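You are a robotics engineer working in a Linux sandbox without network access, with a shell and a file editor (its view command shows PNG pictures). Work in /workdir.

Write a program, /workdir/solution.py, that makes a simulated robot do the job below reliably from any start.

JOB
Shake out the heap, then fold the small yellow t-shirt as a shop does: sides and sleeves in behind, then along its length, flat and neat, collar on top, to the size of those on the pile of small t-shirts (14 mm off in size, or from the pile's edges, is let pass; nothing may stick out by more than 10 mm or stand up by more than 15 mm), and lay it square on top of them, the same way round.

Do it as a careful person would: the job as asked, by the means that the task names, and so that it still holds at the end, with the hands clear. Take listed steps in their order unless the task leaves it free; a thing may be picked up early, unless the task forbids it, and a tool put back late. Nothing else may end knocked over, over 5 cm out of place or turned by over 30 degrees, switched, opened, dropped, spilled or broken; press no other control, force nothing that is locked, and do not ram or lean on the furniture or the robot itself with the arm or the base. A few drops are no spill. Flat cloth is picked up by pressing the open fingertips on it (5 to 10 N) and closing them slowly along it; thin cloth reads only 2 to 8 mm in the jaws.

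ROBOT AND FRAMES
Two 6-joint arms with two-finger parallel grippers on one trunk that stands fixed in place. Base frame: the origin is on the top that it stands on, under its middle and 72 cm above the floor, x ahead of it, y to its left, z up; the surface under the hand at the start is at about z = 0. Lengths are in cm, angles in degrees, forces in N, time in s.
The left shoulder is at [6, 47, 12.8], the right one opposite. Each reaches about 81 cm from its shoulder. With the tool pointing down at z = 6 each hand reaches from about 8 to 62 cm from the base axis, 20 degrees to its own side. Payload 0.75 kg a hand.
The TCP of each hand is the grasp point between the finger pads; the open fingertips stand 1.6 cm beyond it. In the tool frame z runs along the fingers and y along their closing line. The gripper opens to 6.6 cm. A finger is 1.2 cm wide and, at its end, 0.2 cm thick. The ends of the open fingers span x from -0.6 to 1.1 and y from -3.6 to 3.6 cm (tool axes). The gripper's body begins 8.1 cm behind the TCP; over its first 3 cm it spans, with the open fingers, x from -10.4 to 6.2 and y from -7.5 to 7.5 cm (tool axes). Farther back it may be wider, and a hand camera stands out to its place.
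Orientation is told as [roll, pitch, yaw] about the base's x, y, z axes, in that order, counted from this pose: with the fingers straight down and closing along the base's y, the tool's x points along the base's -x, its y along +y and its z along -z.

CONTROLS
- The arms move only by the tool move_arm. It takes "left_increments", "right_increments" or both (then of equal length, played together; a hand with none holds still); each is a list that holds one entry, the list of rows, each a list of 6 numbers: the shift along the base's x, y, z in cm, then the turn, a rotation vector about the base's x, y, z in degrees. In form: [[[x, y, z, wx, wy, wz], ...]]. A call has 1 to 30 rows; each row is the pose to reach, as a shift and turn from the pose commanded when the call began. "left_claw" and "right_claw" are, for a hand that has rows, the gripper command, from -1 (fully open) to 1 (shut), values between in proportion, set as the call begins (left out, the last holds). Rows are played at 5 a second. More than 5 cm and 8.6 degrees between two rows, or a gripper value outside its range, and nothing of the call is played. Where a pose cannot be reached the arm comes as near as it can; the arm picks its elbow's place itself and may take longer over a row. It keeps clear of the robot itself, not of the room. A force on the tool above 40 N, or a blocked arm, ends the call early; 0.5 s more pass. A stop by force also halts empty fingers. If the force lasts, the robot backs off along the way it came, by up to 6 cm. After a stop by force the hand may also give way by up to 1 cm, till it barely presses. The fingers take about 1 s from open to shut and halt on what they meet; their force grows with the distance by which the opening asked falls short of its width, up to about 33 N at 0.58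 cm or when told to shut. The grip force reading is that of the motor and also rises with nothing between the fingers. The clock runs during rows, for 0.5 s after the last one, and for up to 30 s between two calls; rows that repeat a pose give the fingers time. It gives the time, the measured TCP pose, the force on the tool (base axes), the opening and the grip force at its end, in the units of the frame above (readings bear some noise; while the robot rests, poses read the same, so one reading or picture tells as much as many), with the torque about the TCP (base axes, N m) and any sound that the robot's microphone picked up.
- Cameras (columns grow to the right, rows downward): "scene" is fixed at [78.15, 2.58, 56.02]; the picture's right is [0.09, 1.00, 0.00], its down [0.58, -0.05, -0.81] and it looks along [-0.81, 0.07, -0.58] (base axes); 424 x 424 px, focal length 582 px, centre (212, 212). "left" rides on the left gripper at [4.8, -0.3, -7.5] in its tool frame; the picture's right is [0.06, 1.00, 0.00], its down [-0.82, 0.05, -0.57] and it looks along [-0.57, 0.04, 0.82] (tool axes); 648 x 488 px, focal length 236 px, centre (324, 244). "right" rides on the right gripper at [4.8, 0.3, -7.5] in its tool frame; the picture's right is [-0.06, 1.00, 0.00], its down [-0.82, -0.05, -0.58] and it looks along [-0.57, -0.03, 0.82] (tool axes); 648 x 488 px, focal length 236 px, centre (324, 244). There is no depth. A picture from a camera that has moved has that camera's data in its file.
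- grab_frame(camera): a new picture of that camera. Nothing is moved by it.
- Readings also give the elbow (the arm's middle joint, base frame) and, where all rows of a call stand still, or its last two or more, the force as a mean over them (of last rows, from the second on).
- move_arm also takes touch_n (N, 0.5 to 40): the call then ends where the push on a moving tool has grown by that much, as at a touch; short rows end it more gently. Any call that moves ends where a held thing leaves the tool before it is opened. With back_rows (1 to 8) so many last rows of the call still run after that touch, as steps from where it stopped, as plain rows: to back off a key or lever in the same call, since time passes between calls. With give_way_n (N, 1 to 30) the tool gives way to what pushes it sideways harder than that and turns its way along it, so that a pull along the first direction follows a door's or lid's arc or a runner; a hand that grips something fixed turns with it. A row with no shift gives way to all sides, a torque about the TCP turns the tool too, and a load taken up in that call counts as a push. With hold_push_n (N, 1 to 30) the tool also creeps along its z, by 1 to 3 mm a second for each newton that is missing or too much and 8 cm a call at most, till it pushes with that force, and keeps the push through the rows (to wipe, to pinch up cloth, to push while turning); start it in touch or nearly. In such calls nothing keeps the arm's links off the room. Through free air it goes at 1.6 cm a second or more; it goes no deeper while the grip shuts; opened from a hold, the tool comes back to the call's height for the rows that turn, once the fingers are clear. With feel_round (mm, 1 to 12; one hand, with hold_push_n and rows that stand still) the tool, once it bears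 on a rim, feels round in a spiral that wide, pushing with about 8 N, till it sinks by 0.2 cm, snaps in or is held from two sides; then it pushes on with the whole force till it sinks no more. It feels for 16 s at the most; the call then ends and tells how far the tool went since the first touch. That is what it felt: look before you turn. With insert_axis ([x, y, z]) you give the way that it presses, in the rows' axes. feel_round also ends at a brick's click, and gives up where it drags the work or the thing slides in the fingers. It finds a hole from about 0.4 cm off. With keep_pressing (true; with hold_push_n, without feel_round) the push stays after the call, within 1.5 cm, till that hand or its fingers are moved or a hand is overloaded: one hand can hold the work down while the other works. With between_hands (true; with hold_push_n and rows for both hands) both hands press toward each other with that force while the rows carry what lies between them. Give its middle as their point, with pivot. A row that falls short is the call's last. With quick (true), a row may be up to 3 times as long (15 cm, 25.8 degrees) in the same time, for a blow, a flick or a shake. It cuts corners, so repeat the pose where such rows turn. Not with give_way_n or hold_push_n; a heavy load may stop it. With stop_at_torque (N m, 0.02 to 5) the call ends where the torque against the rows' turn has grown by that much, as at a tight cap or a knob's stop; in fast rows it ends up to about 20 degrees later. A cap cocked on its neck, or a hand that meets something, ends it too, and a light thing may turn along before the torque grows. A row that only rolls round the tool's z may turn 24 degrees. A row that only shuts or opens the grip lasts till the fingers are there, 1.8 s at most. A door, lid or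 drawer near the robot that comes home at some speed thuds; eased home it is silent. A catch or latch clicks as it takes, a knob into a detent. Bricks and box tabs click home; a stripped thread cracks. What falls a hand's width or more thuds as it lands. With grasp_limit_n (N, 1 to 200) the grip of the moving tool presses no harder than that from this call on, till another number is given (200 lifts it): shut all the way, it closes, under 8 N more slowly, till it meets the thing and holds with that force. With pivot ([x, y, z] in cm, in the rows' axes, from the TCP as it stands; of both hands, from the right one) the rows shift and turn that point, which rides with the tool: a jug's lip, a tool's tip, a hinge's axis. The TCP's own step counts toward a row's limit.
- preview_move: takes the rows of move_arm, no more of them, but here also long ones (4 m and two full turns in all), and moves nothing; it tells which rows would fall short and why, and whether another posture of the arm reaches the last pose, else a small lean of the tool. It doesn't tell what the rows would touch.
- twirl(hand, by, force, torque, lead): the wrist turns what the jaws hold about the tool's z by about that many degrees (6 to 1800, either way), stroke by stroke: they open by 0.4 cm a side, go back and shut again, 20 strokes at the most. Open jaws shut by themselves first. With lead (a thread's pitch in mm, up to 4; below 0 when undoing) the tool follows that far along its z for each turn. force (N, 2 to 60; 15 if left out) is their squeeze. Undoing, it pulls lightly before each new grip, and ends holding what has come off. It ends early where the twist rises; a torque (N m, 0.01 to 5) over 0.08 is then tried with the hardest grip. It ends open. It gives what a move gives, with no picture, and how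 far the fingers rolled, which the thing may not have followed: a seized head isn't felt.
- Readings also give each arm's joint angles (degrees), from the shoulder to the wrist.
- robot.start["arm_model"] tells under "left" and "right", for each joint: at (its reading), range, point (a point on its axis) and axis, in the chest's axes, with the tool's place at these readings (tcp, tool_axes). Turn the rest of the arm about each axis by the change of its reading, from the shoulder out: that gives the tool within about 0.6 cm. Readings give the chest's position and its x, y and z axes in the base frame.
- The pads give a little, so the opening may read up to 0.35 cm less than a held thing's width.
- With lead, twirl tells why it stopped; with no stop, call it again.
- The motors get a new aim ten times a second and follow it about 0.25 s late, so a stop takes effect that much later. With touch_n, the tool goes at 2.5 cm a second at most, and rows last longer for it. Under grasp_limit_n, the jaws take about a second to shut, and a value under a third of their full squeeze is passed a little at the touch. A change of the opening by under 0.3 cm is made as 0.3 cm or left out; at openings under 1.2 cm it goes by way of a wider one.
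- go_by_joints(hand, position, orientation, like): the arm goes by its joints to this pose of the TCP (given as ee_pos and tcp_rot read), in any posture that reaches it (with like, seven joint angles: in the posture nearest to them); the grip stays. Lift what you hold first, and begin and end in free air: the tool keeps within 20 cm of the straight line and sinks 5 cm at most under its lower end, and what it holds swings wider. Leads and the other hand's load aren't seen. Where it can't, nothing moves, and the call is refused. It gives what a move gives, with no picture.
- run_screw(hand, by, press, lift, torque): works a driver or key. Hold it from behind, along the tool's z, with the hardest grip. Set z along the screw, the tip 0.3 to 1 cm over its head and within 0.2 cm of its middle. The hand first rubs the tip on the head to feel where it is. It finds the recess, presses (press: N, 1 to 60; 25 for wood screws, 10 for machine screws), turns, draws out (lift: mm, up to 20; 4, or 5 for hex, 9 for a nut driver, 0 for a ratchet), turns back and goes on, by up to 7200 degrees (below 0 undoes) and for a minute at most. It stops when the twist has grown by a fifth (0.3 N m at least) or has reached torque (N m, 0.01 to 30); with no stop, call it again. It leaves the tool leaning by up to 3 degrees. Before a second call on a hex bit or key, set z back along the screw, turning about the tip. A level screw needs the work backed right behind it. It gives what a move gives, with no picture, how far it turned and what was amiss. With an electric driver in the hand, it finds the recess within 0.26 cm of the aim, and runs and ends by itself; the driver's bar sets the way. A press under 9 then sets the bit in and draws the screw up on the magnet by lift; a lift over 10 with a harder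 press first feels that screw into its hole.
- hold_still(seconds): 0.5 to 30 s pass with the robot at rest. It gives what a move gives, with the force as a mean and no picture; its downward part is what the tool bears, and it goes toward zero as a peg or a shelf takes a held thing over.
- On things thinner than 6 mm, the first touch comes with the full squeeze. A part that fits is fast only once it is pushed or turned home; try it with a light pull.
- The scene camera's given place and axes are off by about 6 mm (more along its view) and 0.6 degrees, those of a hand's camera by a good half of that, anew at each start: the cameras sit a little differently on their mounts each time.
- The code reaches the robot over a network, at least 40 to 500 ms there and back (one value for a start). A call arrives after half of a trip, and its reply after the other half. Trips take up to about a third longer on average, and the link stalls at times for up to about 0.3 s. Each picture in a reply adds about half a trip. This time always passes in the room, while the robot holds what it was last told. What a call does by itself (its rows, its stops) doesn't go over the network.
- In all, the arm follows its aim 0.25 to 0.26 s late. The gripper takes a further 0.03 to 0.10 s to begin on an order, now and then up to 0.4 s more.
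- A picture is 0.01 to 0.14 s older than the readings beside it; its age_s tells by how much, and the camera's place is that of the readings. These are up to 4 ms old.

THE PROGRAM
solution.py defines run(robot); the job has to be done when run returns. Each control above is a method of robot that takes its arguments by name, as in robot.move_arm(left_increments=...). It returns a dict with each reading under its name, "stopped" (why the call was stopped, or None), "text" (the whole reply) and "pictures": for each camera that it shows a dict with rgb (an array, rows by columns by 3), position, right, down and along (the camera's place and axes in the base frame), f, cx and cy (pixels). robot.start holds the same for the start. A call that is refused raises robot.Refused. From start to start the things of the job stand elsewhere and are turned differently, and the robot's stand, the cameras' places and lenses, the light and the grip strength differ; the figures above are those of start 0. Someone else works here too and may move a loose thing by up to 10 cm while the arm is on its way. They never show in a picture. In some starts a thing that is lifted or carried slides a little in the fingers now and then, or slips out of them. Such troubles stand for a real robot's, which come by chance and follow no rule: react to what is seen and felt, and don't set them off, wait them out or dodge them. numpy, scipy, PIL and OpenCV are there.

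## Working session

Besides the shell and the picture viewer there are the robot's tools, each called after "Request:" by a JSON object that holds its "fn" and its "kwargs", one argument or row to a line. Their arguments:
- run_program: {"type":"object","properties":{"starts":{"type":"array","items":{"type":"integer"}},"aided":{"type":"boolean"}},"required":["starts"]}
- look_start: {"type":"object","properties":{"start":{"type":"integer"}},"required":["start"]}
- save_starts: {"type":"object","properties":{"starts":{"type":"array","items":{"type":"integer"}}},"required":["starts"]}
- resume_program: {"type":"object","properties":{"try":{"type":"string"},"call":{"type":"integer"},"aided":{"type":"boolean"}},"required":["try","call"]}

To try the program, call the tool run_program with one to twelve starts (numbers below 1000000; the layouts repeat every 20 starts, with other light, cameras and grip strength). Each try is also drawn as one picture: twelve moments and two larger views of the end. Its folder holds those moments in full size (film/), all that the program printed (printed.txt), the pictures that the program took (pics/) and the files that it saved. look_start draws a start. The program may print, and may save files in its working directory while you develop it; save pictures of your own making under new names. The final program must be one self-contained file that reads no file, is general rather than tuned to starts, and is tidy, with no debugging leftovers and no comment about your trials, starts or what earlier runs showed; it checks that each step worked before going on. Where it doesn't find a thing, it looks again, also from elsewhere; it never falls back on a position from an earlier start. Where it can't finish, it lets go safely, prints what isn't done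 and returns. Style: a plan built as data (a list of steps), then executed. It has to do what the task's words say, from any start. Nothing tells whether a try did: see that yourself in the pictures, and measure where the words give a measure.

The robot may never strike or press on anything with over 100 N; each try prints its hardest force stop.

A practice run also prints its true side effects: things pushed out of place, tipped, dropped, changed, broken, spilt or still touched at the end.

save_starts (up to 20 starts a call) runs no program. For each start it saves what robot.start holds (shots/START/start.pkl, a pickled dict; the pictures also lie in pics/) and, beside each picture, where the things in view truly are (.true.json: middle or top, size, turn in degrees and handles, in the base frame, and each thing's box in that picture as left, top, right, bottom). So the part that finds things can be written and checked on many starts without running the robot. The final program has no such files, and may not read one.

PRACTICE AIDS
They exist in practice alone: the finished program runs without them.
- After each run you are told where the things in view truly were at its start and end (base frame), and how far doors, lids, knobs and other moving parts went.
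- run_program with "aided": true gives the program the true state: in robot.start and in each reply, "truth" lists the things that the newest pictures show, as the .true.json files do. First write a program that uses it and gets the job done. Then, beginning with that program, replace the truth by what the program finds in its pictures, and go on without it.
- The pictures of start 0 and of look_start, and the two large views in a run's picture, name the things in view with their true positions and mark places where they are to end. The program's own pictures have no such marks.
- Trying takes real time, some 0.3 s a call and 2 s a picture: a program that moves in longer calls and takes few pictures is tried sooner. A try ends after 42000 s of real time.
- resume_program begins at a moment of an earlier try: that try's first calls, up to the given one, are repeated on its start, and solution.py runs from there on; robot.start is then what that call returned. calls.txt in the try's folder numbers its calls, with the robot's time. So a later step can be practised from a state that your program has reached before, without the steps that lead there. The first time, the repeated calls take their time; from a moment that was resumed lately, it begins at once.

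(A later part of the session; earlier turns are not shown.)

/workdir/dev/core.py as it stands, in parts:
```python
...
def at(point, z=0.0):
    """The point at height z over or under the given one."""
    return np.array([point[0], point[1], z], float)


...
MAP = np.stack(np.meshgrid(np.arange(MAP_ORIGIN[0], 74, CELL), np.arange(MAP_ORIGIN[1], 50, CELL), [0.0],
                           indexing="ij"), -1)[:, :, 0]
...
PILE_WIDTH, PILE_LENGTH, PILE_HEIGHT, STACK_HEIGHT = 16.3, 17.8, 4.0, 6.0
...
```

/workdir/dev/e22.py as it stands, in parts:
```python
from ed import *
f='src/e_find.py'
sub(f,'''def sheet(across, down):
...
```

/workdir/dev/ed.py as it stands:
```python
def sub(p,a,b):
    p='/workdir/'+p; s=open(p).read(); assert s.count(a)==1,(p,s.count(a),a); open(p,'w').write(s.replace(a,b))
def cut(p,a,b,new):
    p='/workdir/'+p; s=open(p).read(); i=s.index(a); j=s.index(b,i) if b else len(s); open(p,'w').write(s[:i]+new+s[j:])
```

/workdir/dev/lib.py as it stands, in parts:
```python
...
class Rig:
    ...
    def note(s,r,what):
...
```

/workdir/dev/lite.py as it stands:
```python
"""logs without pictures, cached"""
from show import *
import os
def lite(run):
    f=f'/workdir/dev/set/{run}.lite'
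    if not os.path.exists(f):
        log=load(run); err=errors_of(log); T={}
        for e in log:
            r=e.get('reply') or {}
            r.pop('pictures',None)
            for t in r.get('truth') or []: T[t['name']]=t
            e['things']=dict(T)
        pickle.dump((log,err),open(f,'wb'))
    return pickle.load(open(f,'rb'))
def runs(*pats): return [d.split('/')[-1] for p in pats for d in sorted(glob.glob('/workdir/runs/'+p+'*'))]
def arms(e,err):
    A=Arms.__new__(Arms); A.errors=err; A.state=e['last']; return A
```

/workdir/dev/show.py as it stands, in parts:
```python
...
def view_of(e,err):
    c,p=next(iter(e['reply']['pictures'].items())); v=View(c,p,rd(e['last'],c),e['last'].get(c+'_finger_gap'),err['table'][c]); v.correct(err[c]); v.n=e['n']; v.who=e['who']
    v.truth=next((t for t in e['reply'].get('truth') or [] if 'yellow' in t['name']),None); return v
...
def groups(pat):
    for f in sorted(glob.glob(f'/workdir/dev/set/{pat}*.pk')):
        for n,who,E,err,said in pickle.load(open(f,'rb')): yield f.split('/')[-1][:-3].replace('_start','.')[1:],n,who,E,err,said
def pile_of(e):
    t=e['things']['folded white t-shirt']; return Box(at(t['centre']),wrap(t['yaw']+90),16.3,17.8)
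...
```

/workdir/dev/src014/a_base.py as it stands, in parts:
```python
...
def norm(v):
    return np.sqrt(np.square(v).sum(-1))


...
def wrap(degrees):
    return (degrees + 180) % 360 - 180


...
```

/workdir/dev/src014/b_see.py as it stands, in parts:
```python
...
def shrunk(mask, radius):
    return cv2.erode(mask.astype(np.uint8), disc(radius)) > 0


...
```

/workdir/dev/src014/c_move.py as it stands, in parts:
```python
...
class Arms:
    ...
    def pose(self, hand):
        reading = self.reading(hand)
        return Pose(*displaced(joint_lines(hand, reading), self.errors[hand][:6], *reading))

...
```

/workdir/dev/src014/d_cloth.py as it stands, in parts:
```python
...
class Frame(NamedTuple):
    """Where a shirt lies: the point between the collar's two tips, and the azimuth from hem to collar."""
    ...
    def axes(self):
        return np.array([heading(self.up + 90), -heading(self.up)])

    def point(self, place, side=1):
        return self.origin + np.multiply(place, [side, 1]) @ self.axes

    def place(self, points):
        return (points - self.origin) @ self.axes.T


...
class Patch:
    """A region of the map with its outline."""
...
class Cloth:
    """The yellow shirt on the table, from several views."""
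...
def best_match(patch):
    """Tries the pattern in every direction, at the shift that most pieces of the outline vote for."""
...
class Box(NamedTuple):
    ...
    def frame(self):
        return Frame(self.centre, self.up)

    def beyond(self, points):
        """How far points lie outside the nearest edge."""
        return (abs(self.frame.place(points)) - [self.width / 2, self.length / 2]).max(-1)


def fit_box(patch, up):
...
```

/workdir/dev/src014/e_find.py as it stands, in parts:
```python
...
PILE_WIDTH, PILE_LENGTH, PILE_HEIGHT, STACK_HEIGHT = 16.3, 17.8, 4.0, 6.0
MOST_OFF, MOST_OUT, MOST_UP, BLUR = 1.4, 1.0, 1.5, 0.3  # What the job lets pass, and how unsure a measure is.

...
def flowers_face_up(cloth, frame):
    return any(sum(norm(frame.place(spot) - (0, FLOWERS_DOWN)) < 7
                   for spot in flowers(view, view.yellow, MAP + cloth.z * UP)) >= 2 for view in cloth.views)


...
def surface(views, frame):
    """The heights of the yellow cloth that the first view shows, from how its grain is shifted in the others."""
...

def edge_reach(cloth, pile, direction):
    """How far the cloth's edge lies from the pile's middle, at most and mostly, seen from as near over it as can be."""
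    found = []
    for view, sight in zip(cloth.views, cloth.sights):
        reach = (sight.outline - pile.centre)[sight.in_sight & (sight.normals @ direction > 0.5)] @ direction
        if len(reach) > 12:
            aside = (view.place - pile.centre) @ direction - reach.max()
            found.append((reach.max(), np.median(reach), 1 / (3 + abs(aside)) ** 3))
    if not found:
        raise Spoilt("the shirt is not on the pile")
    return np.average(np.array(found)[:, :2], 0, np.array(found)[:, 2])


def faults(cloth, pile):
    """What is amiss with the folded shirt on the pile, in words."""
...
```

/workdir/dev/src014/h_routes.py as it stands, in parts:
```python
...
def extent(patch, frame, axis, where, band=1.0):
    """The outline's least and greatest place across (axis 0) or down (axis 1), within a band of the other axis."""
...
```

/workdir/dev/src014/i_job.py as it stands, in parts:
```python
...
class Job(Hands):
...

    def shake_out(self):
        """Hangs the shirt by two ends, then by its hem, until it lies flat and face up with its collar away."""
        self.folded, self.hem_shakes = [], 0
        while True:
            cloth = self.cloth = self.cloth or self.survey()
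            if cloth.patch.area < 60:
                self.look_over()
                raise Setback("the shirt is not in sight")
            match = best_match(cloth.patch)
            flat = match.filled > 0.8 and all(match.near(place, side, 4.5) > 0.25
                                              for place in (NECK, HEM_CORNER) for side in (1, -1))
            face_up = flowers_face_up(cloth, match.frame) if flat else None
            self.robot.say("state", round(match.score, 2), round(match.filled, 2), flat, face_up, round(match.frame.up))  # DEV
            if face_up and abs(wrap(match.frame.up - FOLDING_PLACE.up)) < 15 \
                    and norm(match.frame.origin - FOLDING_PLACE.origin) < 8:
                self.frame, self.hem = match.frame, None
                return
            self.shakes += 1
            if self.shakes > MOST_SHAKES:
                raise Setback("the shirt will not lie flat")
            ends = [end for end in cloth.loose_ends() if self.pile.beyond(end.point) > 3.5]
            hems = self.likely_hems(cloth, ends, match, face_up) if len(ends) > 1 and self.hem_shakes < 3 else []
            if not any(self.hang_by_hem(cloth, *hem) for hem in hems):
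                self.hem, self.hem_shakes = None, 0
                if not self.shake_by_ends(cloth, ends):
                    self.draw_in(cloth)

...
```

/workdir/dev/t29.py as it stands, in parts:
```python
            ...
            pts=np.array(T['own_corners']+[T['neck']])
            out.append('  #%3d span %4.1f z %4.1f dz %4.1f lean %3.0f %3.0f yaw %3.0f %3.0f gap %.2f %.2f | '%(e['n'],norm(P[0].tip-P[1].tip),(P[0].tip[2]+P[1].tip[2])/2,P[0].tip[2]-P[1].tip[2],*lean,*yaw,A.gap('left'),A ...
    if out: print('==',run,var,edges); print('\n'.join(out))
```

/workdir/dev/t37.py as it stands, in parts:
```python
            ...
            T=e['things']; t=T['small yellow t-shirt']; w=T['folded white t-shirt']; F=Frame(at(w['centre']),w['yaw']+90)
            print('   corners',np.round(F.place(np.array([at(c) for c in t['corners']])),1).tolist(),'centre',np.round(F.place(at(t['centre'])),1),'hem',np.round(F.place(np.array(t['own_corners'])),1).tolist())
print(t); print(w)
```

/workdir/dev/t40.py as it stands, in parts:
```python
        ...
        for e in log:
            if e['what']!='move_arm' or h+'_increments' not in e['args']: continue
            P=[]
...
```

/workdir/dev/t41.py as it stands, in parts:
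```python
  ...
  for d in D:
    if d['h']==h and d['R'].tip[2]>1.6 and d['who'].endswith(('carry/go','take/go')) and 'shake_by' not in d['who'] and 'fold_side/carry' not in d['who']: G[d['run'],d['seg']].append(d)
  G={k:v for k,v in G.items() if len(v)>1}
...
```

View /workdir/view/a.jpg

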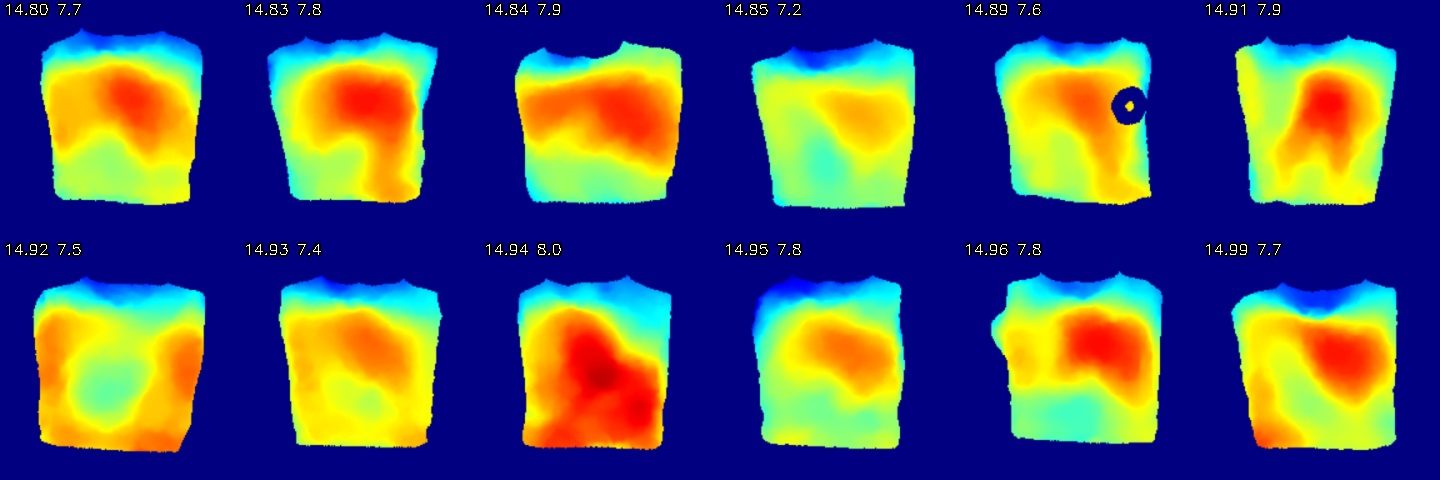

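```bash
cd /workdir/dev; export OMP_NUM_THREADS=1; cat > t44.py <<'E'
"""edge reach per view in the true pile frame"""
from show import *
for name,n,who,E,err,said in groups(sys.argv[1]):
    if 'fold_onto_pile/measure' in who:
        P=pile_of(E[0]); V=[view_of(e,err) for e in E]; C=Cloth(V,STACK_HEIGHT,P.beyond(MAP)<10)
        t=E[0]['things']['small yellow t-shirt']
        print(name,[np.round(np.r_[P.frame.place(at(c)),c[2]],1).tolist() for c in t['corners']],[s for s in said if s.startswith('box')][:1])
        for v,s in zip(V,C.sights):
            a,d=P.frame.place(s.outline[s.in_sight]).T
            print('    cam',np.round(np.r_[P.frame.place(v.place),v.place[2]],1),'L %.1f R %.1f T %.1f B %.1f'%(a.max(),-a.min(),-d.min(),d.max()),round(s.in_sight.mean(),2))
        faults(C,P); print('   ',faults.note[0])
E
python3 t44.py 014 | cut -c1-200; grep -h '>> box' ../runs/014*/trace.txt | cut -c1-45 | sed -n 1~2p
```

```text
14.80 [[8.9, -7.0, 3.8], [7.5, 8.4, 5.1], [-6.7, 8.6, 6.6], [-8.7, -7.5, 4.4]] []
    cam [ 4.1 -0.6 36.2] L 8.6 R 8.7 T 9.8 B 8.9 0.94
    cam [ 8.5 -9.4 33.4] L 8.7 R 8.5 T 9.8 B 9.0 0.86
    cam [ 9.2  7.7 32.9] L 8.5 R 8.5 T 9.2 B 8.9 0.9
    cam [-8.4  8.1 33.3] L 8.3 R 9.3 T 9.1 B 9.0 0.88
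    cam [-8.6 -8.9 33.5] L 8.5 R 9.4 T 10.2 B 9.2 0.94
    [[0.5, 1.2], [1.0, 0.1]]
14.83 [[10.5, -6.5, 4.2], [7.3, 8.3, 5.6], [-5.9, 8.1, 6.3], [-8.6, -7.7, 4.6]] []
    cam [ 4.3 -0.4 36.4] L 9.6 R 8.2 T 9.4 B 8.7 0.88
    cam [ 9.1 -9.1 33.4] L 10.2 R 8.0 T 9.2 B 9.0 0.9
    cam [ 9.4  8.1 33.1] L 9.2 R 8.0 T 8.7 B 8.8 0.85
    cam [-8.6  8.  33.5] L 9.1 R 8.5 T 8.8 B 8.7 0.9
    cam [-8.6 -9.4 33.7] L 9.2 R 8.7 T 9.7 B 8.9 0.79
    [[1.4, 0.5], [0.3, -0.2]]
14.84 [[8.4, -6.5, 4.6], [7.5, 9.0, 5.4], [-6.7, 8.6, 5.7], [-8.1, -6.6, 5.7]] []
    cam [ 4.2 -0.6 36.5] L 9.1 R 8.7 T 8.4 B 8.8 0.86
    cam [ 9.3 -9.5 33.8] L 9.1 R 8.7 T 8.7 B 8.6 0.94
    cam [ 9.2  8.2 33.3] L 8.8 R 8.8 T 8.3 B 9.0 0.86
    cam [-8.8  8.2 33.6] L 9.1 R 8.8 T 8.4 B 9.0 0.79
    cam [-8.5 -9.8 33.3] L 9.3 R 8.8 T 8.7 B 8.7 0.93
    [[0.9, 0.7], [-0.2, 0.1]]
14.85 [[9.7, -6.0, 5.4], [7.1, 9.1, 5.0], [-6.8, 9.0, 6.0], [-7.7, -7.7, 5.1]] []
    cam [ 3.8 -0.4 36.4] L 9.0 R 8.0 T 8.6 B 9.3 0.87
    cam [ 8.  -9.2 33.6] L 9.5 R 8.0 T 8.5 B 9.2 0.84
    cam [ 9.   8.3 33.5] L 8.1 R 8.1 T 8.3 B 9.4 0.85
    cam [-9.1  9.1 33.8] L 9.1 R 8.4 T 8.2 B 9.4 0.85
    cam [-9.4 -8.2 34. ] L 9.1 R 8.5 T 9.1 B 9.4 0.93
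    [[0.5, 0.3], [-0.1, 0.5]]
14.89 [[9.5, -6.4, 4.0], [6.8, 8.2, 5.2], [-6.9, 8.1, 6.1], [-7.2, -7.7, 4.6]] []
    cam [ 4.2 -0.5 36.5] L 9.0 R 7.6 T 9.2 B 9.0 0.89
    cam [ 8.9 -9.4 33.7] L 9.3 R 7.8 T 9.2 B 9.0 0.88
    cam [ 9.7  7.8 32.9] L 8.8 R 7.7 T 8.5 B 8.9 0.84
    cam [-8.6  8.5 33.7] L 8.6 R 8.3 T 8.6 B 9.0 0.94
    cam [-8.8 -9.2 33.9] L 8.6 R 8.2 T 9.5 B 9.2 0.89
    [[0.9, 0.1], [0.4, 0.0]]
14.91 [[8.9, -7.0, 6.1], [6.9, 8.6, 5.5], [-5.8, 8.4, 5.8], [-8.2, -7.8, 5.0]] []
    cam [ 4.6 -0.1 37.5] L 8.9 R 8.1 T 9.2 B 9.0 0.9
    cam [ 9.4 -8.9 34.4] L 9.1 R 7.9 T 9.1 B 9.2 0.81
    cam [10.   8.3 34.1] L 8.7 R 8.0 T 8.5 B 9.2 0.84
    cam [-7.9  8.6 34.5] L 9.2 R 8.0 T 8.5 B 9.1 0.85
    cam [-8.3 -8.9 34.6] L 9.2 R 8.6 T 8.8 B 9.2 0.8
    [[0.8, 0.1], [0.2, 0.2]]
14.92 [[8.4, -7.8, 5.1], [8.1, 7.9, 6.4], [-6.2, 8.5, 6.1], [-9.3, -7.9, 4.7]] []
    cam [ 4.4  0.3 36.5] L 9.2 R 9.0 T 8.6 B 9.7 0.84
    cam [ 8.9 -8.6 33.6] L 9.3 R 9.1 T 9.0 B 10.2 0.7
    cam [ 9.6  9.  33.5] L 8.8 R 9.0 T 8.2 B 9.4 0.79
    cam [-8.8  9.5 33.9] L 9.6 R 8.9 T 8.3 B 9.5 0.78
    cam [-9.2 -8.  33.8] L 9.7 R 9.4 T 8.2 B 10.0 0.74
    [[0.9, 1.0], [-0.4, 0.6]]
14.93 [[8.7, -8.1, 4.2], [6.9, 7.9, 5.9], [-6.8, 8.4, 5.0], [-8.7, -7.4, 5.1]] []
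    cam [ 3.8  0.4 36.3] L 8.7 R 8.8 T 8.9 B 9.2 0.95
    cam [ 8.8 -8.2 33.4] L 8.8 R 8.7 T 9.5 B 9.5 0.98
    cam [ 8.6  8.8 33.1] L 8.7 R 8.5 T 8.5 B 9.3 0.92
    cam [-8.8  8.2 33.5] L 8.6 R 9.1 T 8.5 B 9.3 0.92
    cam [-8.6 -8.9 33.4] L 8.7 R 9.1 T 9.2 B 9.5 0.88
    [[0.6, 0.9], [0.4, 0.4]]
14.94 [[8.9, -7.4, 4.3], [8.2, 8.2, 6.1], [-5.9, 9.0, 6.5], [-7.7, -7.0, 4.9]] []
    cam [ 3.8 -0.6 35.6] L 8.8 R 7.6 T 8.9 B 9.4 0.98
    cam [ 8.2 -8.8 32.9] L 9.1 R 7.4 T 9.2 B 9.8 0.98
    cam [ 9.   7.4 32.7] L 9.1 R 7.5 T 8.3 B 9.3 1.0
    cam [-8.2  8.2 33. ] L 8.8 R 7.9 T 8.3 B 9.3 0.97
    cam [-8.3 -8.7 33.2] L 8.8 R 7.8 T 9.4 B 9.9 1.0
    [[0.9, -0.3], [0.4, 0.4]]
14.95 [[9.4, -6.9, 2.9], [8.0, 8.2, 6.4], [-6.2, 8.5, 6.0], [-6.4, -8.0, 5.8]] []
    cam [ 4.5 -0.4 36.2] L 9.3 R 7.0 T 9.0 B 9.3 0.87
    cam [ 8.9 -9.2 33.5] L 9.5 R 7.2 T 9.5 B 9.5 0.81
    cam [ 9.7  8.  33.3] L 9.0 R 7.2 T 8.6 B 9.3 0.88
    cam [-8.1  8.5 33.7] L 8.5 R 7.1 T 8.5 B 9.3 0.89
    cam [-8.7 -8.9 33.5] L 8.4 R 7.1 T 9.0 B 9.7 0.82
    [[1.1, -1.0], [0.6, 0.4]]
14.96 [[8.2, -7.5, 5.1], [7.0, 8.7, 5.4], [-7.4, 8.6, 5.6], [-8.8, -7.2, 4.4]] []
    cam [ 3.2 -0.6 37. ] L 9.5 R 8.7 T 9.3 B 8.8 0.83
    cam [  8.3 -10.3  32.6] L 8.3 R 8.7 T 9.8 B 8.8 0.86
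    cam [ 8.1  7.9 33.9] L 8.7 R 8.5 T 8.8 B 8.8 0.76
    cam [-9.8  7.9 33.9] L 9.0 R 9.0 T 8.7 B 8.8 0.8
    cam [-10.1 -10.1  33.9] L 9.1 R 9.3 T 10.0 B 8.8 0.85
    [[0.3, 1.0], [1.0, -0.1]]
14.99 [[9.5, -6.1, 4.5], [7.2, 8.2, 5.9], [-7.7, 8.7, 5.3], [-8.0, -7.9, 5.1]] []
    cam [ 4.4 -0.2 35. ] L 9.1 R 8.2 T 8.7 B 9.4 0.91
    cam [ 8.7 -8.9 31.9] L 9.7 R 8.1 T 8.2 B 9.8 0.89
    cam [ 9.2  8.3 31.7] L 9.1 R 8.1 T 8.0 B 9.5 0.88
    cam [-8.4  8.8 32.2] L 9.1 R 8.6 T 8.0 B 9.6 0.89
    cam [-8.9 -8.4 32. ] L 9.1 R 8.7 T 9.1 B 9.9 0.92
    [[1.1, 0.5], [-0.2, 0.6]]
  >> box [[0.5, 1.2], [0.3, 0.8]] [np.float64
  >> box [[1.4, 0.4], [-0.1, 0.2]] [np.float6
  >> box [[0.9, 0.6], [-0.8, 0.7]] [np.float6
  >> box [[0.5, 0.3], [-0.2, 0.6]] [np.float6
  >> box [[1.1, -0.0], [0.1, 0.3]] [np.float6
  >> box [[0.6, 0.4], [0.1, 0.4]] [np.float64
  >> box [[0.7, 1.2], [-0.1, 0.2]] [np.float6
  >> box [[0.3, 1.2], [0.6, 0.2]] [np.float64
  >> box [[0.9, -0.4], [0.3, 0.5]] [np.float6
  >> box [[0.9, -0.8], [0.4, 0.5]] [np.float6
  >> box [[0.4, 0.9], [0.5, 0.4]] [np.float64
  >> box [[1.1, 0.6], [-0.4, 0.8]] [np.float6
```

```bash
cd /workdir/dev; export OMP_NUM_THREADS=1; cat > t45.py <<'E'
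"""accepted hem lays: lengths, match, and the hands at release"""
from lite import *
import collections
R=collections.defaultdict(list)
for pat in sys.argv[1:]:
  for name,n,who,E,err,said in groups(pat):
    if 'survey' in who and 'shake_out' in who: R[name].append((n,E,err))
for name,L in R.items():
    run='0'+name.replace('.','_start'); log,err=lite(run)
    first=next((e['n'] for e in log if 'fold_side' in e.get('who','')),None)
    if not first: continue
    n,E,err=[l for l in L if l[0]<first][-1]
    C=Cloth([view_of(e,err) for e in E]); M=best_match(C.patch); F=M.frame
    ln=[np.ptp(extent(C.patch,F,1,a,0.6))-(np.interp(abs(a),[0,12.7],[34.6,34.2])-np.interp(abs(a),[0,4.4,11.2],[1.2,0,3.3])) for a in (9,6,0,-6,-9)]
    c=[e for e in log if e['what']=='move_arm' and e['n']<n and 'hang_by_hem/carry' in e['who']][-1]; A=arms(c,err); t=c['things']['small yellow t-shirt']
    P=[A.pose(h) for h in HANDS]
    print(name,'%.2f %.2f'%(M.score,M.filled),np.round(ln,1),'lean',[round(np.degrees(np.arcsin(p.rot[:,2]@F.axes[1]))) for p in P],'z',[round(p.tip[2],1).item() for p in P],'gap',[A.gap(h) for h in HANDS],[np.round(np.r_[F.axes@(q-p.tip),(q-p.tip)[2]],1).tolist() for p,q in zip(P,np.array(t['own_corners']))],E[0]['things']['small yellow t-shirt']['top_z'])
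E
python3 t45.py 012 013 014
```

```text
12.40 0.65 0.93 [ 0.1 -0.1  0.3  0.3  0.3] lean [20, 20] z [1.6, 1.5] gap [0.2, 0.23] [[0.9, 0.9, 0.6], [-0.7, 1.5, 0.2]] 3.2
12.41 0.70 0.94 [-0.  -0.6  0.3  0.5  0.3] lean [20, 20] z [1.7, 1.6] gap [0.36, 0.21] [[0.9, 1.3, -0.3], [-0.9, 1.2, 0.5]] 3.0
12.42 0.70 0.94 [ 0.  -0.6  0.   0.5  0.6] lean [20, 20] z [1.4, 1.3] gap [0.39, 0.21] [[1.2, 1.1, -0.1], [-0.8, 0.1, -0.8]] 3.0
12.43 0.70 0.90 [-0.7 -0.2 -0.2 -0.3  0.2] lean [20, 20] z [1.6, 1.4] gap [0.29, 0.18] [[-0.0, 0.3, 0.7], [-0.1, 1.1, 0.5]] 3.0
12.44 0.68 0.92 [-0.5 -0.3  0.5  0.4  0.5] lean [20, 20] z [1.8, 1.3] gap [0.31, 0.2] [[0.8, 2.1, 0.8], [-0.4, 1.1, 0.5]] 3.5
12.45 0.66 0.93 [ 0.1 -0.1  0.4  0.   0.4] lean [20, 19] z [1.6, 0.9] gap [0.4, 0.28] [[1.4, 1.5, 0.0], [-1.0, 1.2, 0.4]] 3.1
12.48 0.70 0.94 [-0.1 -0.4 -0.   0.2  0.3] lean [20, 19] z [1.6, 1.2] gap [0.43, 0.28] [[1.0, 1.8, -0.2], [-0.8, 1.7, 0.7]] 2.9
12.49 0.72 0.94 [-0.2 -0.8 -0.   0.2 -0. ] lean [20, 19] z [1.3, 1.3] gap [0.22, 0.29] [[1.4, 1.6, 0.0], [-0.9, 1.0, 0.3]] 2.8
12.50 0.66 0.93 [ 0.1 -0.4 -0.   0.3  0.3] lean [20, 19] z [1.6, 0.9] gap [0.31, 0.2] [[1.3, 1.5, 0.0], [-0.6, 0.3, 0.5]] 3.1
12.53 0.71 0.95 [0.4 0.8 0.8 1.2 1. ] lean [20, 19] z [1.6, 1.4] gap [0.32, 0.16] [[1.3, 1.0, 0.4], [-0.3, 0.4, 0.5]] 2.8
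12.54 0.75 0.95 [ 0.1 -0.2  0.1  0.1  0.1] lean [20, 19] z [1.5, 1.1] gap [0.3, 0.3] [[1.3, 0.9, 0.0], [-0.6, 0.9, 0.4]] 2.8
12.58 0.67 0.95 [0.3 0.1 0.4 0.6 0.8] lean [20, 19] z [1.3, 1.0] gap [0.28, 0.16] [[1.3, 1.1, 0.1], [0.2, 0.1, 0.3]] 2.2
13.60 0.74 0.95 [ 0.2 -0.   0.4  0.2  0.6] lean [20, 20] z [1.5, 1.6] gap [0.24, 0.28] [[1.9, 0.1, 0.2], [0.5, 0.1, -0.3]] 2.8
13.61 0.69 0.94 [-0.1 -0.6  0.2  0.6  0.2] lean [20, 19] z [1.4, 1.2] gap [0.22, 0.25] [[1.0, 1.0, -0.2], [-0.7, 0.7, -0.3]] 3.0
13.62 0.70 0.93 [-0.6 -0.7 -0.1  0.1  0.1] lean [20, 19] z [1.3, 1.1] gap [0.34, 0.23] [[0.9, 1.1, 0.2], [-0.9, 0.7, 0.4]] 3.3
13.65 0.68 0.95 [0.4 0.  0.6 0.5 0.4] lean [20, 19] z [1.6, 1.4] gap [0.4, 0.26] [[1.4, 1.2, -0.0], [-0.9, 1.3, 0.3]] 3.1
13.66 0.73 0.94 [-0.1 -0.   0.1  0.3  0.5] lean [19, 19] z [1.7, 1.2] gap [0.27, 0.33] [[1.8, 1.1, 0.5], [-0.5, 0.8, 1.1]] 2.2
13.67 0.75 0.96 [ 0.6  0.3  0.3 -0.2  0. ] lean [19, 19] z [1.5, 1.3] gap [0.16, 0.34] [[-0.1, -0.1, 1.2], [-1.6, 1.5, 0.9]] 2.4
13.68 0.70 0.94 [-0.2 -0.1  0.3  0.   0.4] lean [19, 19] z [1.3, 1.3] gap [0.3, 0.15] [[0.9, 1.9, -0.1], [-1.0, 1.7, 0.8]] 2.9
13.69 0.70 0.93 [-0.1 -0.8  0.2  0.6  0.5] lean [20, 20] z [1.2, 1.2] gap [0.23, 0.23] [[1.1, 1.4, -0.1], [-0.2, 0.8, 0.5]] 3.0
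13.70 0.71 0.94 [-0.5 -0.8 -0.1 -0.  -0. ] lean [20, 19] z [1.7, 1.0] gap [0.28, 0.32] [[1.2, 1.1, 0.0], [-0.2, 0.2, 0.6]] 2.7
13.71 0.71 0.94 [-0.4 -0.9 -0.1  0.2  0.5] lean [20, 19] z [1.5, 1.1] gap [0.32, 0.14] [[1.5, 1.2, -0.0], [-1.0, 1.0, 0.1]] 2.7
13.77 0.70 0.93 [-0.2 -0.9 -0.   0.2  0.3] lean [20, 19] z [1.5, 1.2] gap [0.26, 0.2] [[1.3, 1.3, 0.3], [-0.5, 0.8, 0.6]] 3.1
13.78 0.67 0.94 [0.5 0.1 0.4 0.1 0.1] lean [20, 19] z [1.5, 1.1] gap [0.22, 0.22] [[1.3, 1.3, -0.1], [-1.1, 0.8, 0.1]] 2.8
14.80 0.80 0.98 [-0.4 -0.5  0.1 -0.1  0.3] lean [20, 20] z [1.2, 1.4] gap [0.28, 0.36] [[1.8, 1.1, -0.6], [0.1, 1.3, 1.7]] 2.1
14.83 0.75 0.95 [ 0.3 -0.   0.2  0.1  0.5] lean [19, 19] z [1.6, 1.4] gap [0.27, 0.34] [[1.5, 0.6, 0.4], [-1.1, 1.6, 0.5]] 2.4
14.84 0.62 0.90 [-1.5 -1.5 -1.8 -2.5 -2. ] lean [20, 20] z [1.9, 1.2] gap [0.34, 0.21] [[1.3, 0.5, -0.3], [0.2, -0.1, -0.4]] 2.9
14.85 0.68 0.93 [-0.5 -1.1 -0.5  0.3  0.3] lean [20, 20] z [1.4, 1.5] gap [0.27, 0.21] [[1.5, 1.3, 0.0], [-0.0, 0.4, -0.3]] 3.2
14.89 0.70 0.95 [-0.1 -0.2  0.4  0.5  0.7] lean [20, 19] z [1.6, 0.8] gap [0.27, 0.2] [[1.4, 1.8, 0.1], [-0.7, 1.2, 0.4]] 3.1
14.91 0.69 0.93 [-0.  -0.4  0.1  0.3  0.5] lean [20, 20] z [1.4, 1.4] gap [0.28, 0.28] [[1.2, 1.5, 0.1], [-1.1, 1.5, 0.6]] 3.7
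14.92 0.78 0.99 [0.9 0.7 0.8 0.7 0.8] lean [20, 20] z [1.2, 1.5] gap [0.27, 0.11] [[1.5, 0.2, -0.3], [-0.0, 0.2, 1.6]] 1.9
14.93 0.63 0.91 [-0.6 -0.8 -0.6 -0.7 -0.1] lean [19, 19] z [1.5, 1.4] gap [0.39, 0.23] [[1.2, 1.5, 2.2], [-0.4, 0.3, 0.4]] 3.1
14.94 0.71 0.93 [-0.2 -0.2 -0.3 -0.8  0.1] lean [19, 19] z [1.6, 1.6] gap [0.31, 0.33] [[0.7, 0.8, 2.1], [-0.4, 1.2, 0.2]] 3.0
14.95 0.64 0.89 [-0.8 -1.5 -1.2 -1.2 -1.6] lean [19, 19] z [1.7, 1.3] gap [0.27, 0.24] [[0.5, 0.9, 1.0], [0.1, 0.8, 2.1]] 3.6
14.96 0.69 0.94 [0.6 0.3 0.6 0.7 1.1] lean [19, 20] z [1.5, 1.5] gap [0.26, 0.34] [[0.6, 1.4, 0.3], [-0.0, 1.0, 0.8]] 2.4
14.99 0.70 0.94 [-0.4 -0.8  0.3  0.3  0.4] lean [20, 19] z [1.4, 1.3] gap [0.32, 0.2] [[1.5, 1.0, 0.2], [-1.1, 1.3, -0.4]] 3.0
```

```bash
cd /workdir/dev; export OMP_NUM_THREADS=1; cat > e1.py <<'E'
from ed import *
cut('src/e_find.py','def edge_reach',None,'''def from_above(cloth):
    """The cloth's patch, each part of it as seen by the camera that is most nearly over that part."""
    weights = [(shrunk(sight.seen, 2) + 1e-6) / (3 + norm(MAP - at(view.place))) ** 4
               for view, sight in zip(cloth.views, cloth.sights)]
    return Patch(np.average([sight.mask for sight in cloth.sights], 0, weights) > 0.5, cloth.patch.seen)


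def faults(cloth, pile):
    """What is amiss with the folded shirt on the pile, in words."""
    patch, heights = from_above(cloth), surface(cloth.views, pile.frame)
    body = fit_box(patch, pile.up)
    mid_edges = body.frame.point(np.r_[np.eye(2), -np.eye(2)] * (body.width, body.length) / 2)
    offs = np.array([(places.max(0), -places.min(0)) for places in map(pile.frame.place, (patch.outline, mid_edges))])
    offs -= pile.width / 2, pile.length / 2
    below_collar = patch.outline[body.frame.place(patch.outline)[:, 1] > -body.length / 2]
    measures = [("is {:.0f} mm off in size", abs(offs.sum(1)).max(), MOST_OFF),
                ("is {:.0f} mm off the pile's edge", abs(offs).max(), MOST_OFF),
                ("sticks out by {:.0f} mm", body.beyond(below_collar).max(), MOST_OUT),
                ("stands up by {:.0f} mm", np.percentile(heights, 99.5) - np.median(heights), MOST_UP)]
    found = [words.format(10 * value) for words, value, most in measures if round(value, 1) > most]
    if not flowers_face_up(cloth, Frame(pile.frame.point((0, -pile.length / 2)), pile.up)):
        found.append("does not show its front")
    faults.note = np.round(offs.transpose(0, 2, 1).reshape(2, 4), 1).tolist(), np.round([m[1] for m in measures], 1), np.round(np.percentile(heights, [50, 99.5]), 1), round(wrap(body.up - pile.up))  # DEV
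    return found
''')
sub('src/e_find.py',"MOST_OFF, MOST_OUT, MOST_UP, BLUR = 1.4, 1.0, 1.5, 0.3  # What the job lets pass, and how unsure a measure is.","MOST_OFF, MOST_OUT, MOST_UP = 1.4, 1.0, 1.5  # What the job lets pass.")
E
python3 e1.py; ../build.sh; cat > t46.py <<'E'
"""own measure in the true pile frame: [L R B T] of outline and of body"""
from show import *
ims=[];labs=[]
for name,n,who,E,err,said in groups(sys.argv[1]):
    if 'measure' in who:
        P=pile_of(E[0]); V=[view_of(e,err) for e in E]; C=Cloth(V,STACK_HEIGHT,P.beyond(MAP)<10)
        f=faults(C,P); print(name,who[:6],*faults.note,f)
E
python3 t46.py 014
```

```text
14.80 fold_o [[0.5, 1.2, 0.1, 1.3], [-0.4, -0.0, -0.2, 0.7]] [1.7 1.3 1.2 1. ] [6.6 7.7] -3 ['is 17 mm off in size', 'sticks out by 12 mm']
14.80 report [[0.7, 0.8, -0.0, 1.7], [-0.1, -0.2, -0.4, 1.0]] [1.7 1.7 1.1 1. ] [6.7 7.7] 0 ['is 17 mm off in size', "is 17 mm off the pile's edge", 'sticks out by 11 mm']
14.83 fold_o [[2.0, 0.6, -0.2, 1.0], [0.7, -1.0, -0.4, 0.2]] [2.6 2.  1.9 1.2] [6.6 7.8] 2 ['is 26 mm off in size', "is 20 mm off the pile's edge", 'sticks out by 19 mm']
14.83 report [[1.6, 0.4, -0.0, 1.2], [0.7, -1.2, -0.3, 0.3]] [2.  1.6 1.4 1.2] [6.7 7.9] -1 ['is 20 mm off in size', "is 16 mm off the pile's edge", 'sticks out by 14 mm']
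14.84 fold_o [[1.0, 0.7, 0.1, -0.2], [0.3, 0.0, -0.1, -1.2]] [1.7 1.2 0.7 1. ] [6.7 7.8] 1 ['is 17 mm off in size']
14.84 report [[1.0, 0.7, 0.4, -0.1], [-0.1, 0.1, 0.1, -1.3]] [1.7 1.3 0.9 1.1] [6.6 7.7] 3 ['is 17 mm off in size']
14.85 fold_o [[1.3, 0.3, 0.5, 0.2], [0.0, -0.2, 0.4, -0.9]] [1.7 1.3 1.2 0.8] [6.3 7.2] 1 ['is 17 mm off in size', 'sticks out by 12 mm']
14.85 report [[1.6, 0.2, 0.7, 0.2], [-0.3, -0.2, 0.5, -1.0]] [1.8 1.6 1.7 0.9] [6.3 7.1] 2 ['is 18 mm off in size', "is 16 mm off the pile's edge", 'sticks out by 17 mm']
14.89 fold_o [[1.1, 0.1, 0.1, 0.6], [-0.3, -0.6, -0.3, -0.0]] [1.2 1.1 1.5 0.8] [6.6 7.4] -1 ['sticks out by 15 mm']
14.89 report [[1.1, -0.1, 0.1, 0.9], [-0.2, -0.8, -0.3, -0.1]] [1.1 1.1 1.4 0.7] [6.7 7.4] -1 ['sticks out by 14 mm']
14.91 fold_o [[1.0, 0.4, 0.2, 0.3], [0.0, -0.9, -0.0, -0.3]] [1.4 1.  1.5 1.2] [6.6 7.8] 2 ['sticks out by 15 mm']
14.91 report [[0.8, 0.5, 0.3, 0.8], [0.0, -0.9, -0.0, -0.2]] [1.3 0.9 1.7 1.2] [6.7 7.9] 2 ['sticks out by 17 mm']
14.92 fold_o [[1.1, 1.2, 0.6, 0.2], [0.6, 0.1, 0.3, -0.3]] [2.4 1.2 0.9 0.7] [6.8 7.5] -3 ['is 24 mm off in size']
14.92 report [[1.3, 1.3, 1.3, -0.1], [0.0, 0.1, 1.0, -0.6]] [2.6 1.3 1.3 1.2] [6.6 7.8] -2 ['is 26 mm off in size', 'sticks out by 13 mm']
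14.93 fold_o [[0.6, 1.0, 0.4, 0.6], [-0.3, 0.2, 0.2, -0.2]] [1.6 1.  0.9 0.6] [6.8 7.4] 0 ['is 16 mm off in size']
14.93 report [[0.2, 1.3, 0.5, 0.8], [-0.6, 0.4, 0.3, -0.1]] [1.4 1.3 0.9 0.7] [6.8 7.5] -1 []
14.94 fold_o [[0.9, -0.4, 0.4, 0.5], [0.2, -0.9, 0.2, -0.2]] [0.9 0.9 0.8 0.9] [7.3 8.2] 0 []
14.94 report [[0.6, -0.3, 0.3, 0.7], [0.0, -0.9, 0.1, 0.0]] [1.  0.9 0.6 0.8] [7.4 8.1] 1 []
14.95 fold_o [[1.4, -1.0, 0.4, 0.8], [0.7, -1.3, 0.1, 0.1]] [1.2 1.4 0.7 1.1] [6.4 7.4] -1 []
14.95 report [[1.1, -1.0, 0.8, 0.6], [0.5, -1.3, 0.5, -0.1]] [1.3 1.3 0.7 1.2] [6.3 7.4] 0 []
14.96 fold_o [[1.4, 1.1, -0.1, 1.2], [-0.4, 0.4, -0.3, 0.1]] [2.5 1.4 1.8 1.4] [6.5 7.9] -1 ['is 25 mm off in size', 'sticks out by 18 mm']
14.96 report [[1.7, 0.9, -0.1, 1.3], [-0.1, 0.1, -0.3, 0.3]] [2.6 1.7 1.9 1.3] [6.5 7.8] -2 ['is 26 mm off in size', "is 17 mm off the pile's edge", 'sticks out by 19 mm']
14.99 fold_o [[1.5, 0.5, 0.7, 0.3], [0.2, -0.0, 0.4, -0.8]] [2.  1.5 1.3 1.1] [6.7 7.8] 0 ['is 20 mm off in size', "is 15 mm off the pile's edge", 'sticks out by 13 mm']
14.99 report [[1.4, 0.2, 0.8, 0.3], [0.2, -0.1, 0.6, -0.9]] [1.7 1.4 1.1 1.2] [6.6 7.7] 1 ['is 17 mm off in size', 'sticks out by 11 mm']
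```

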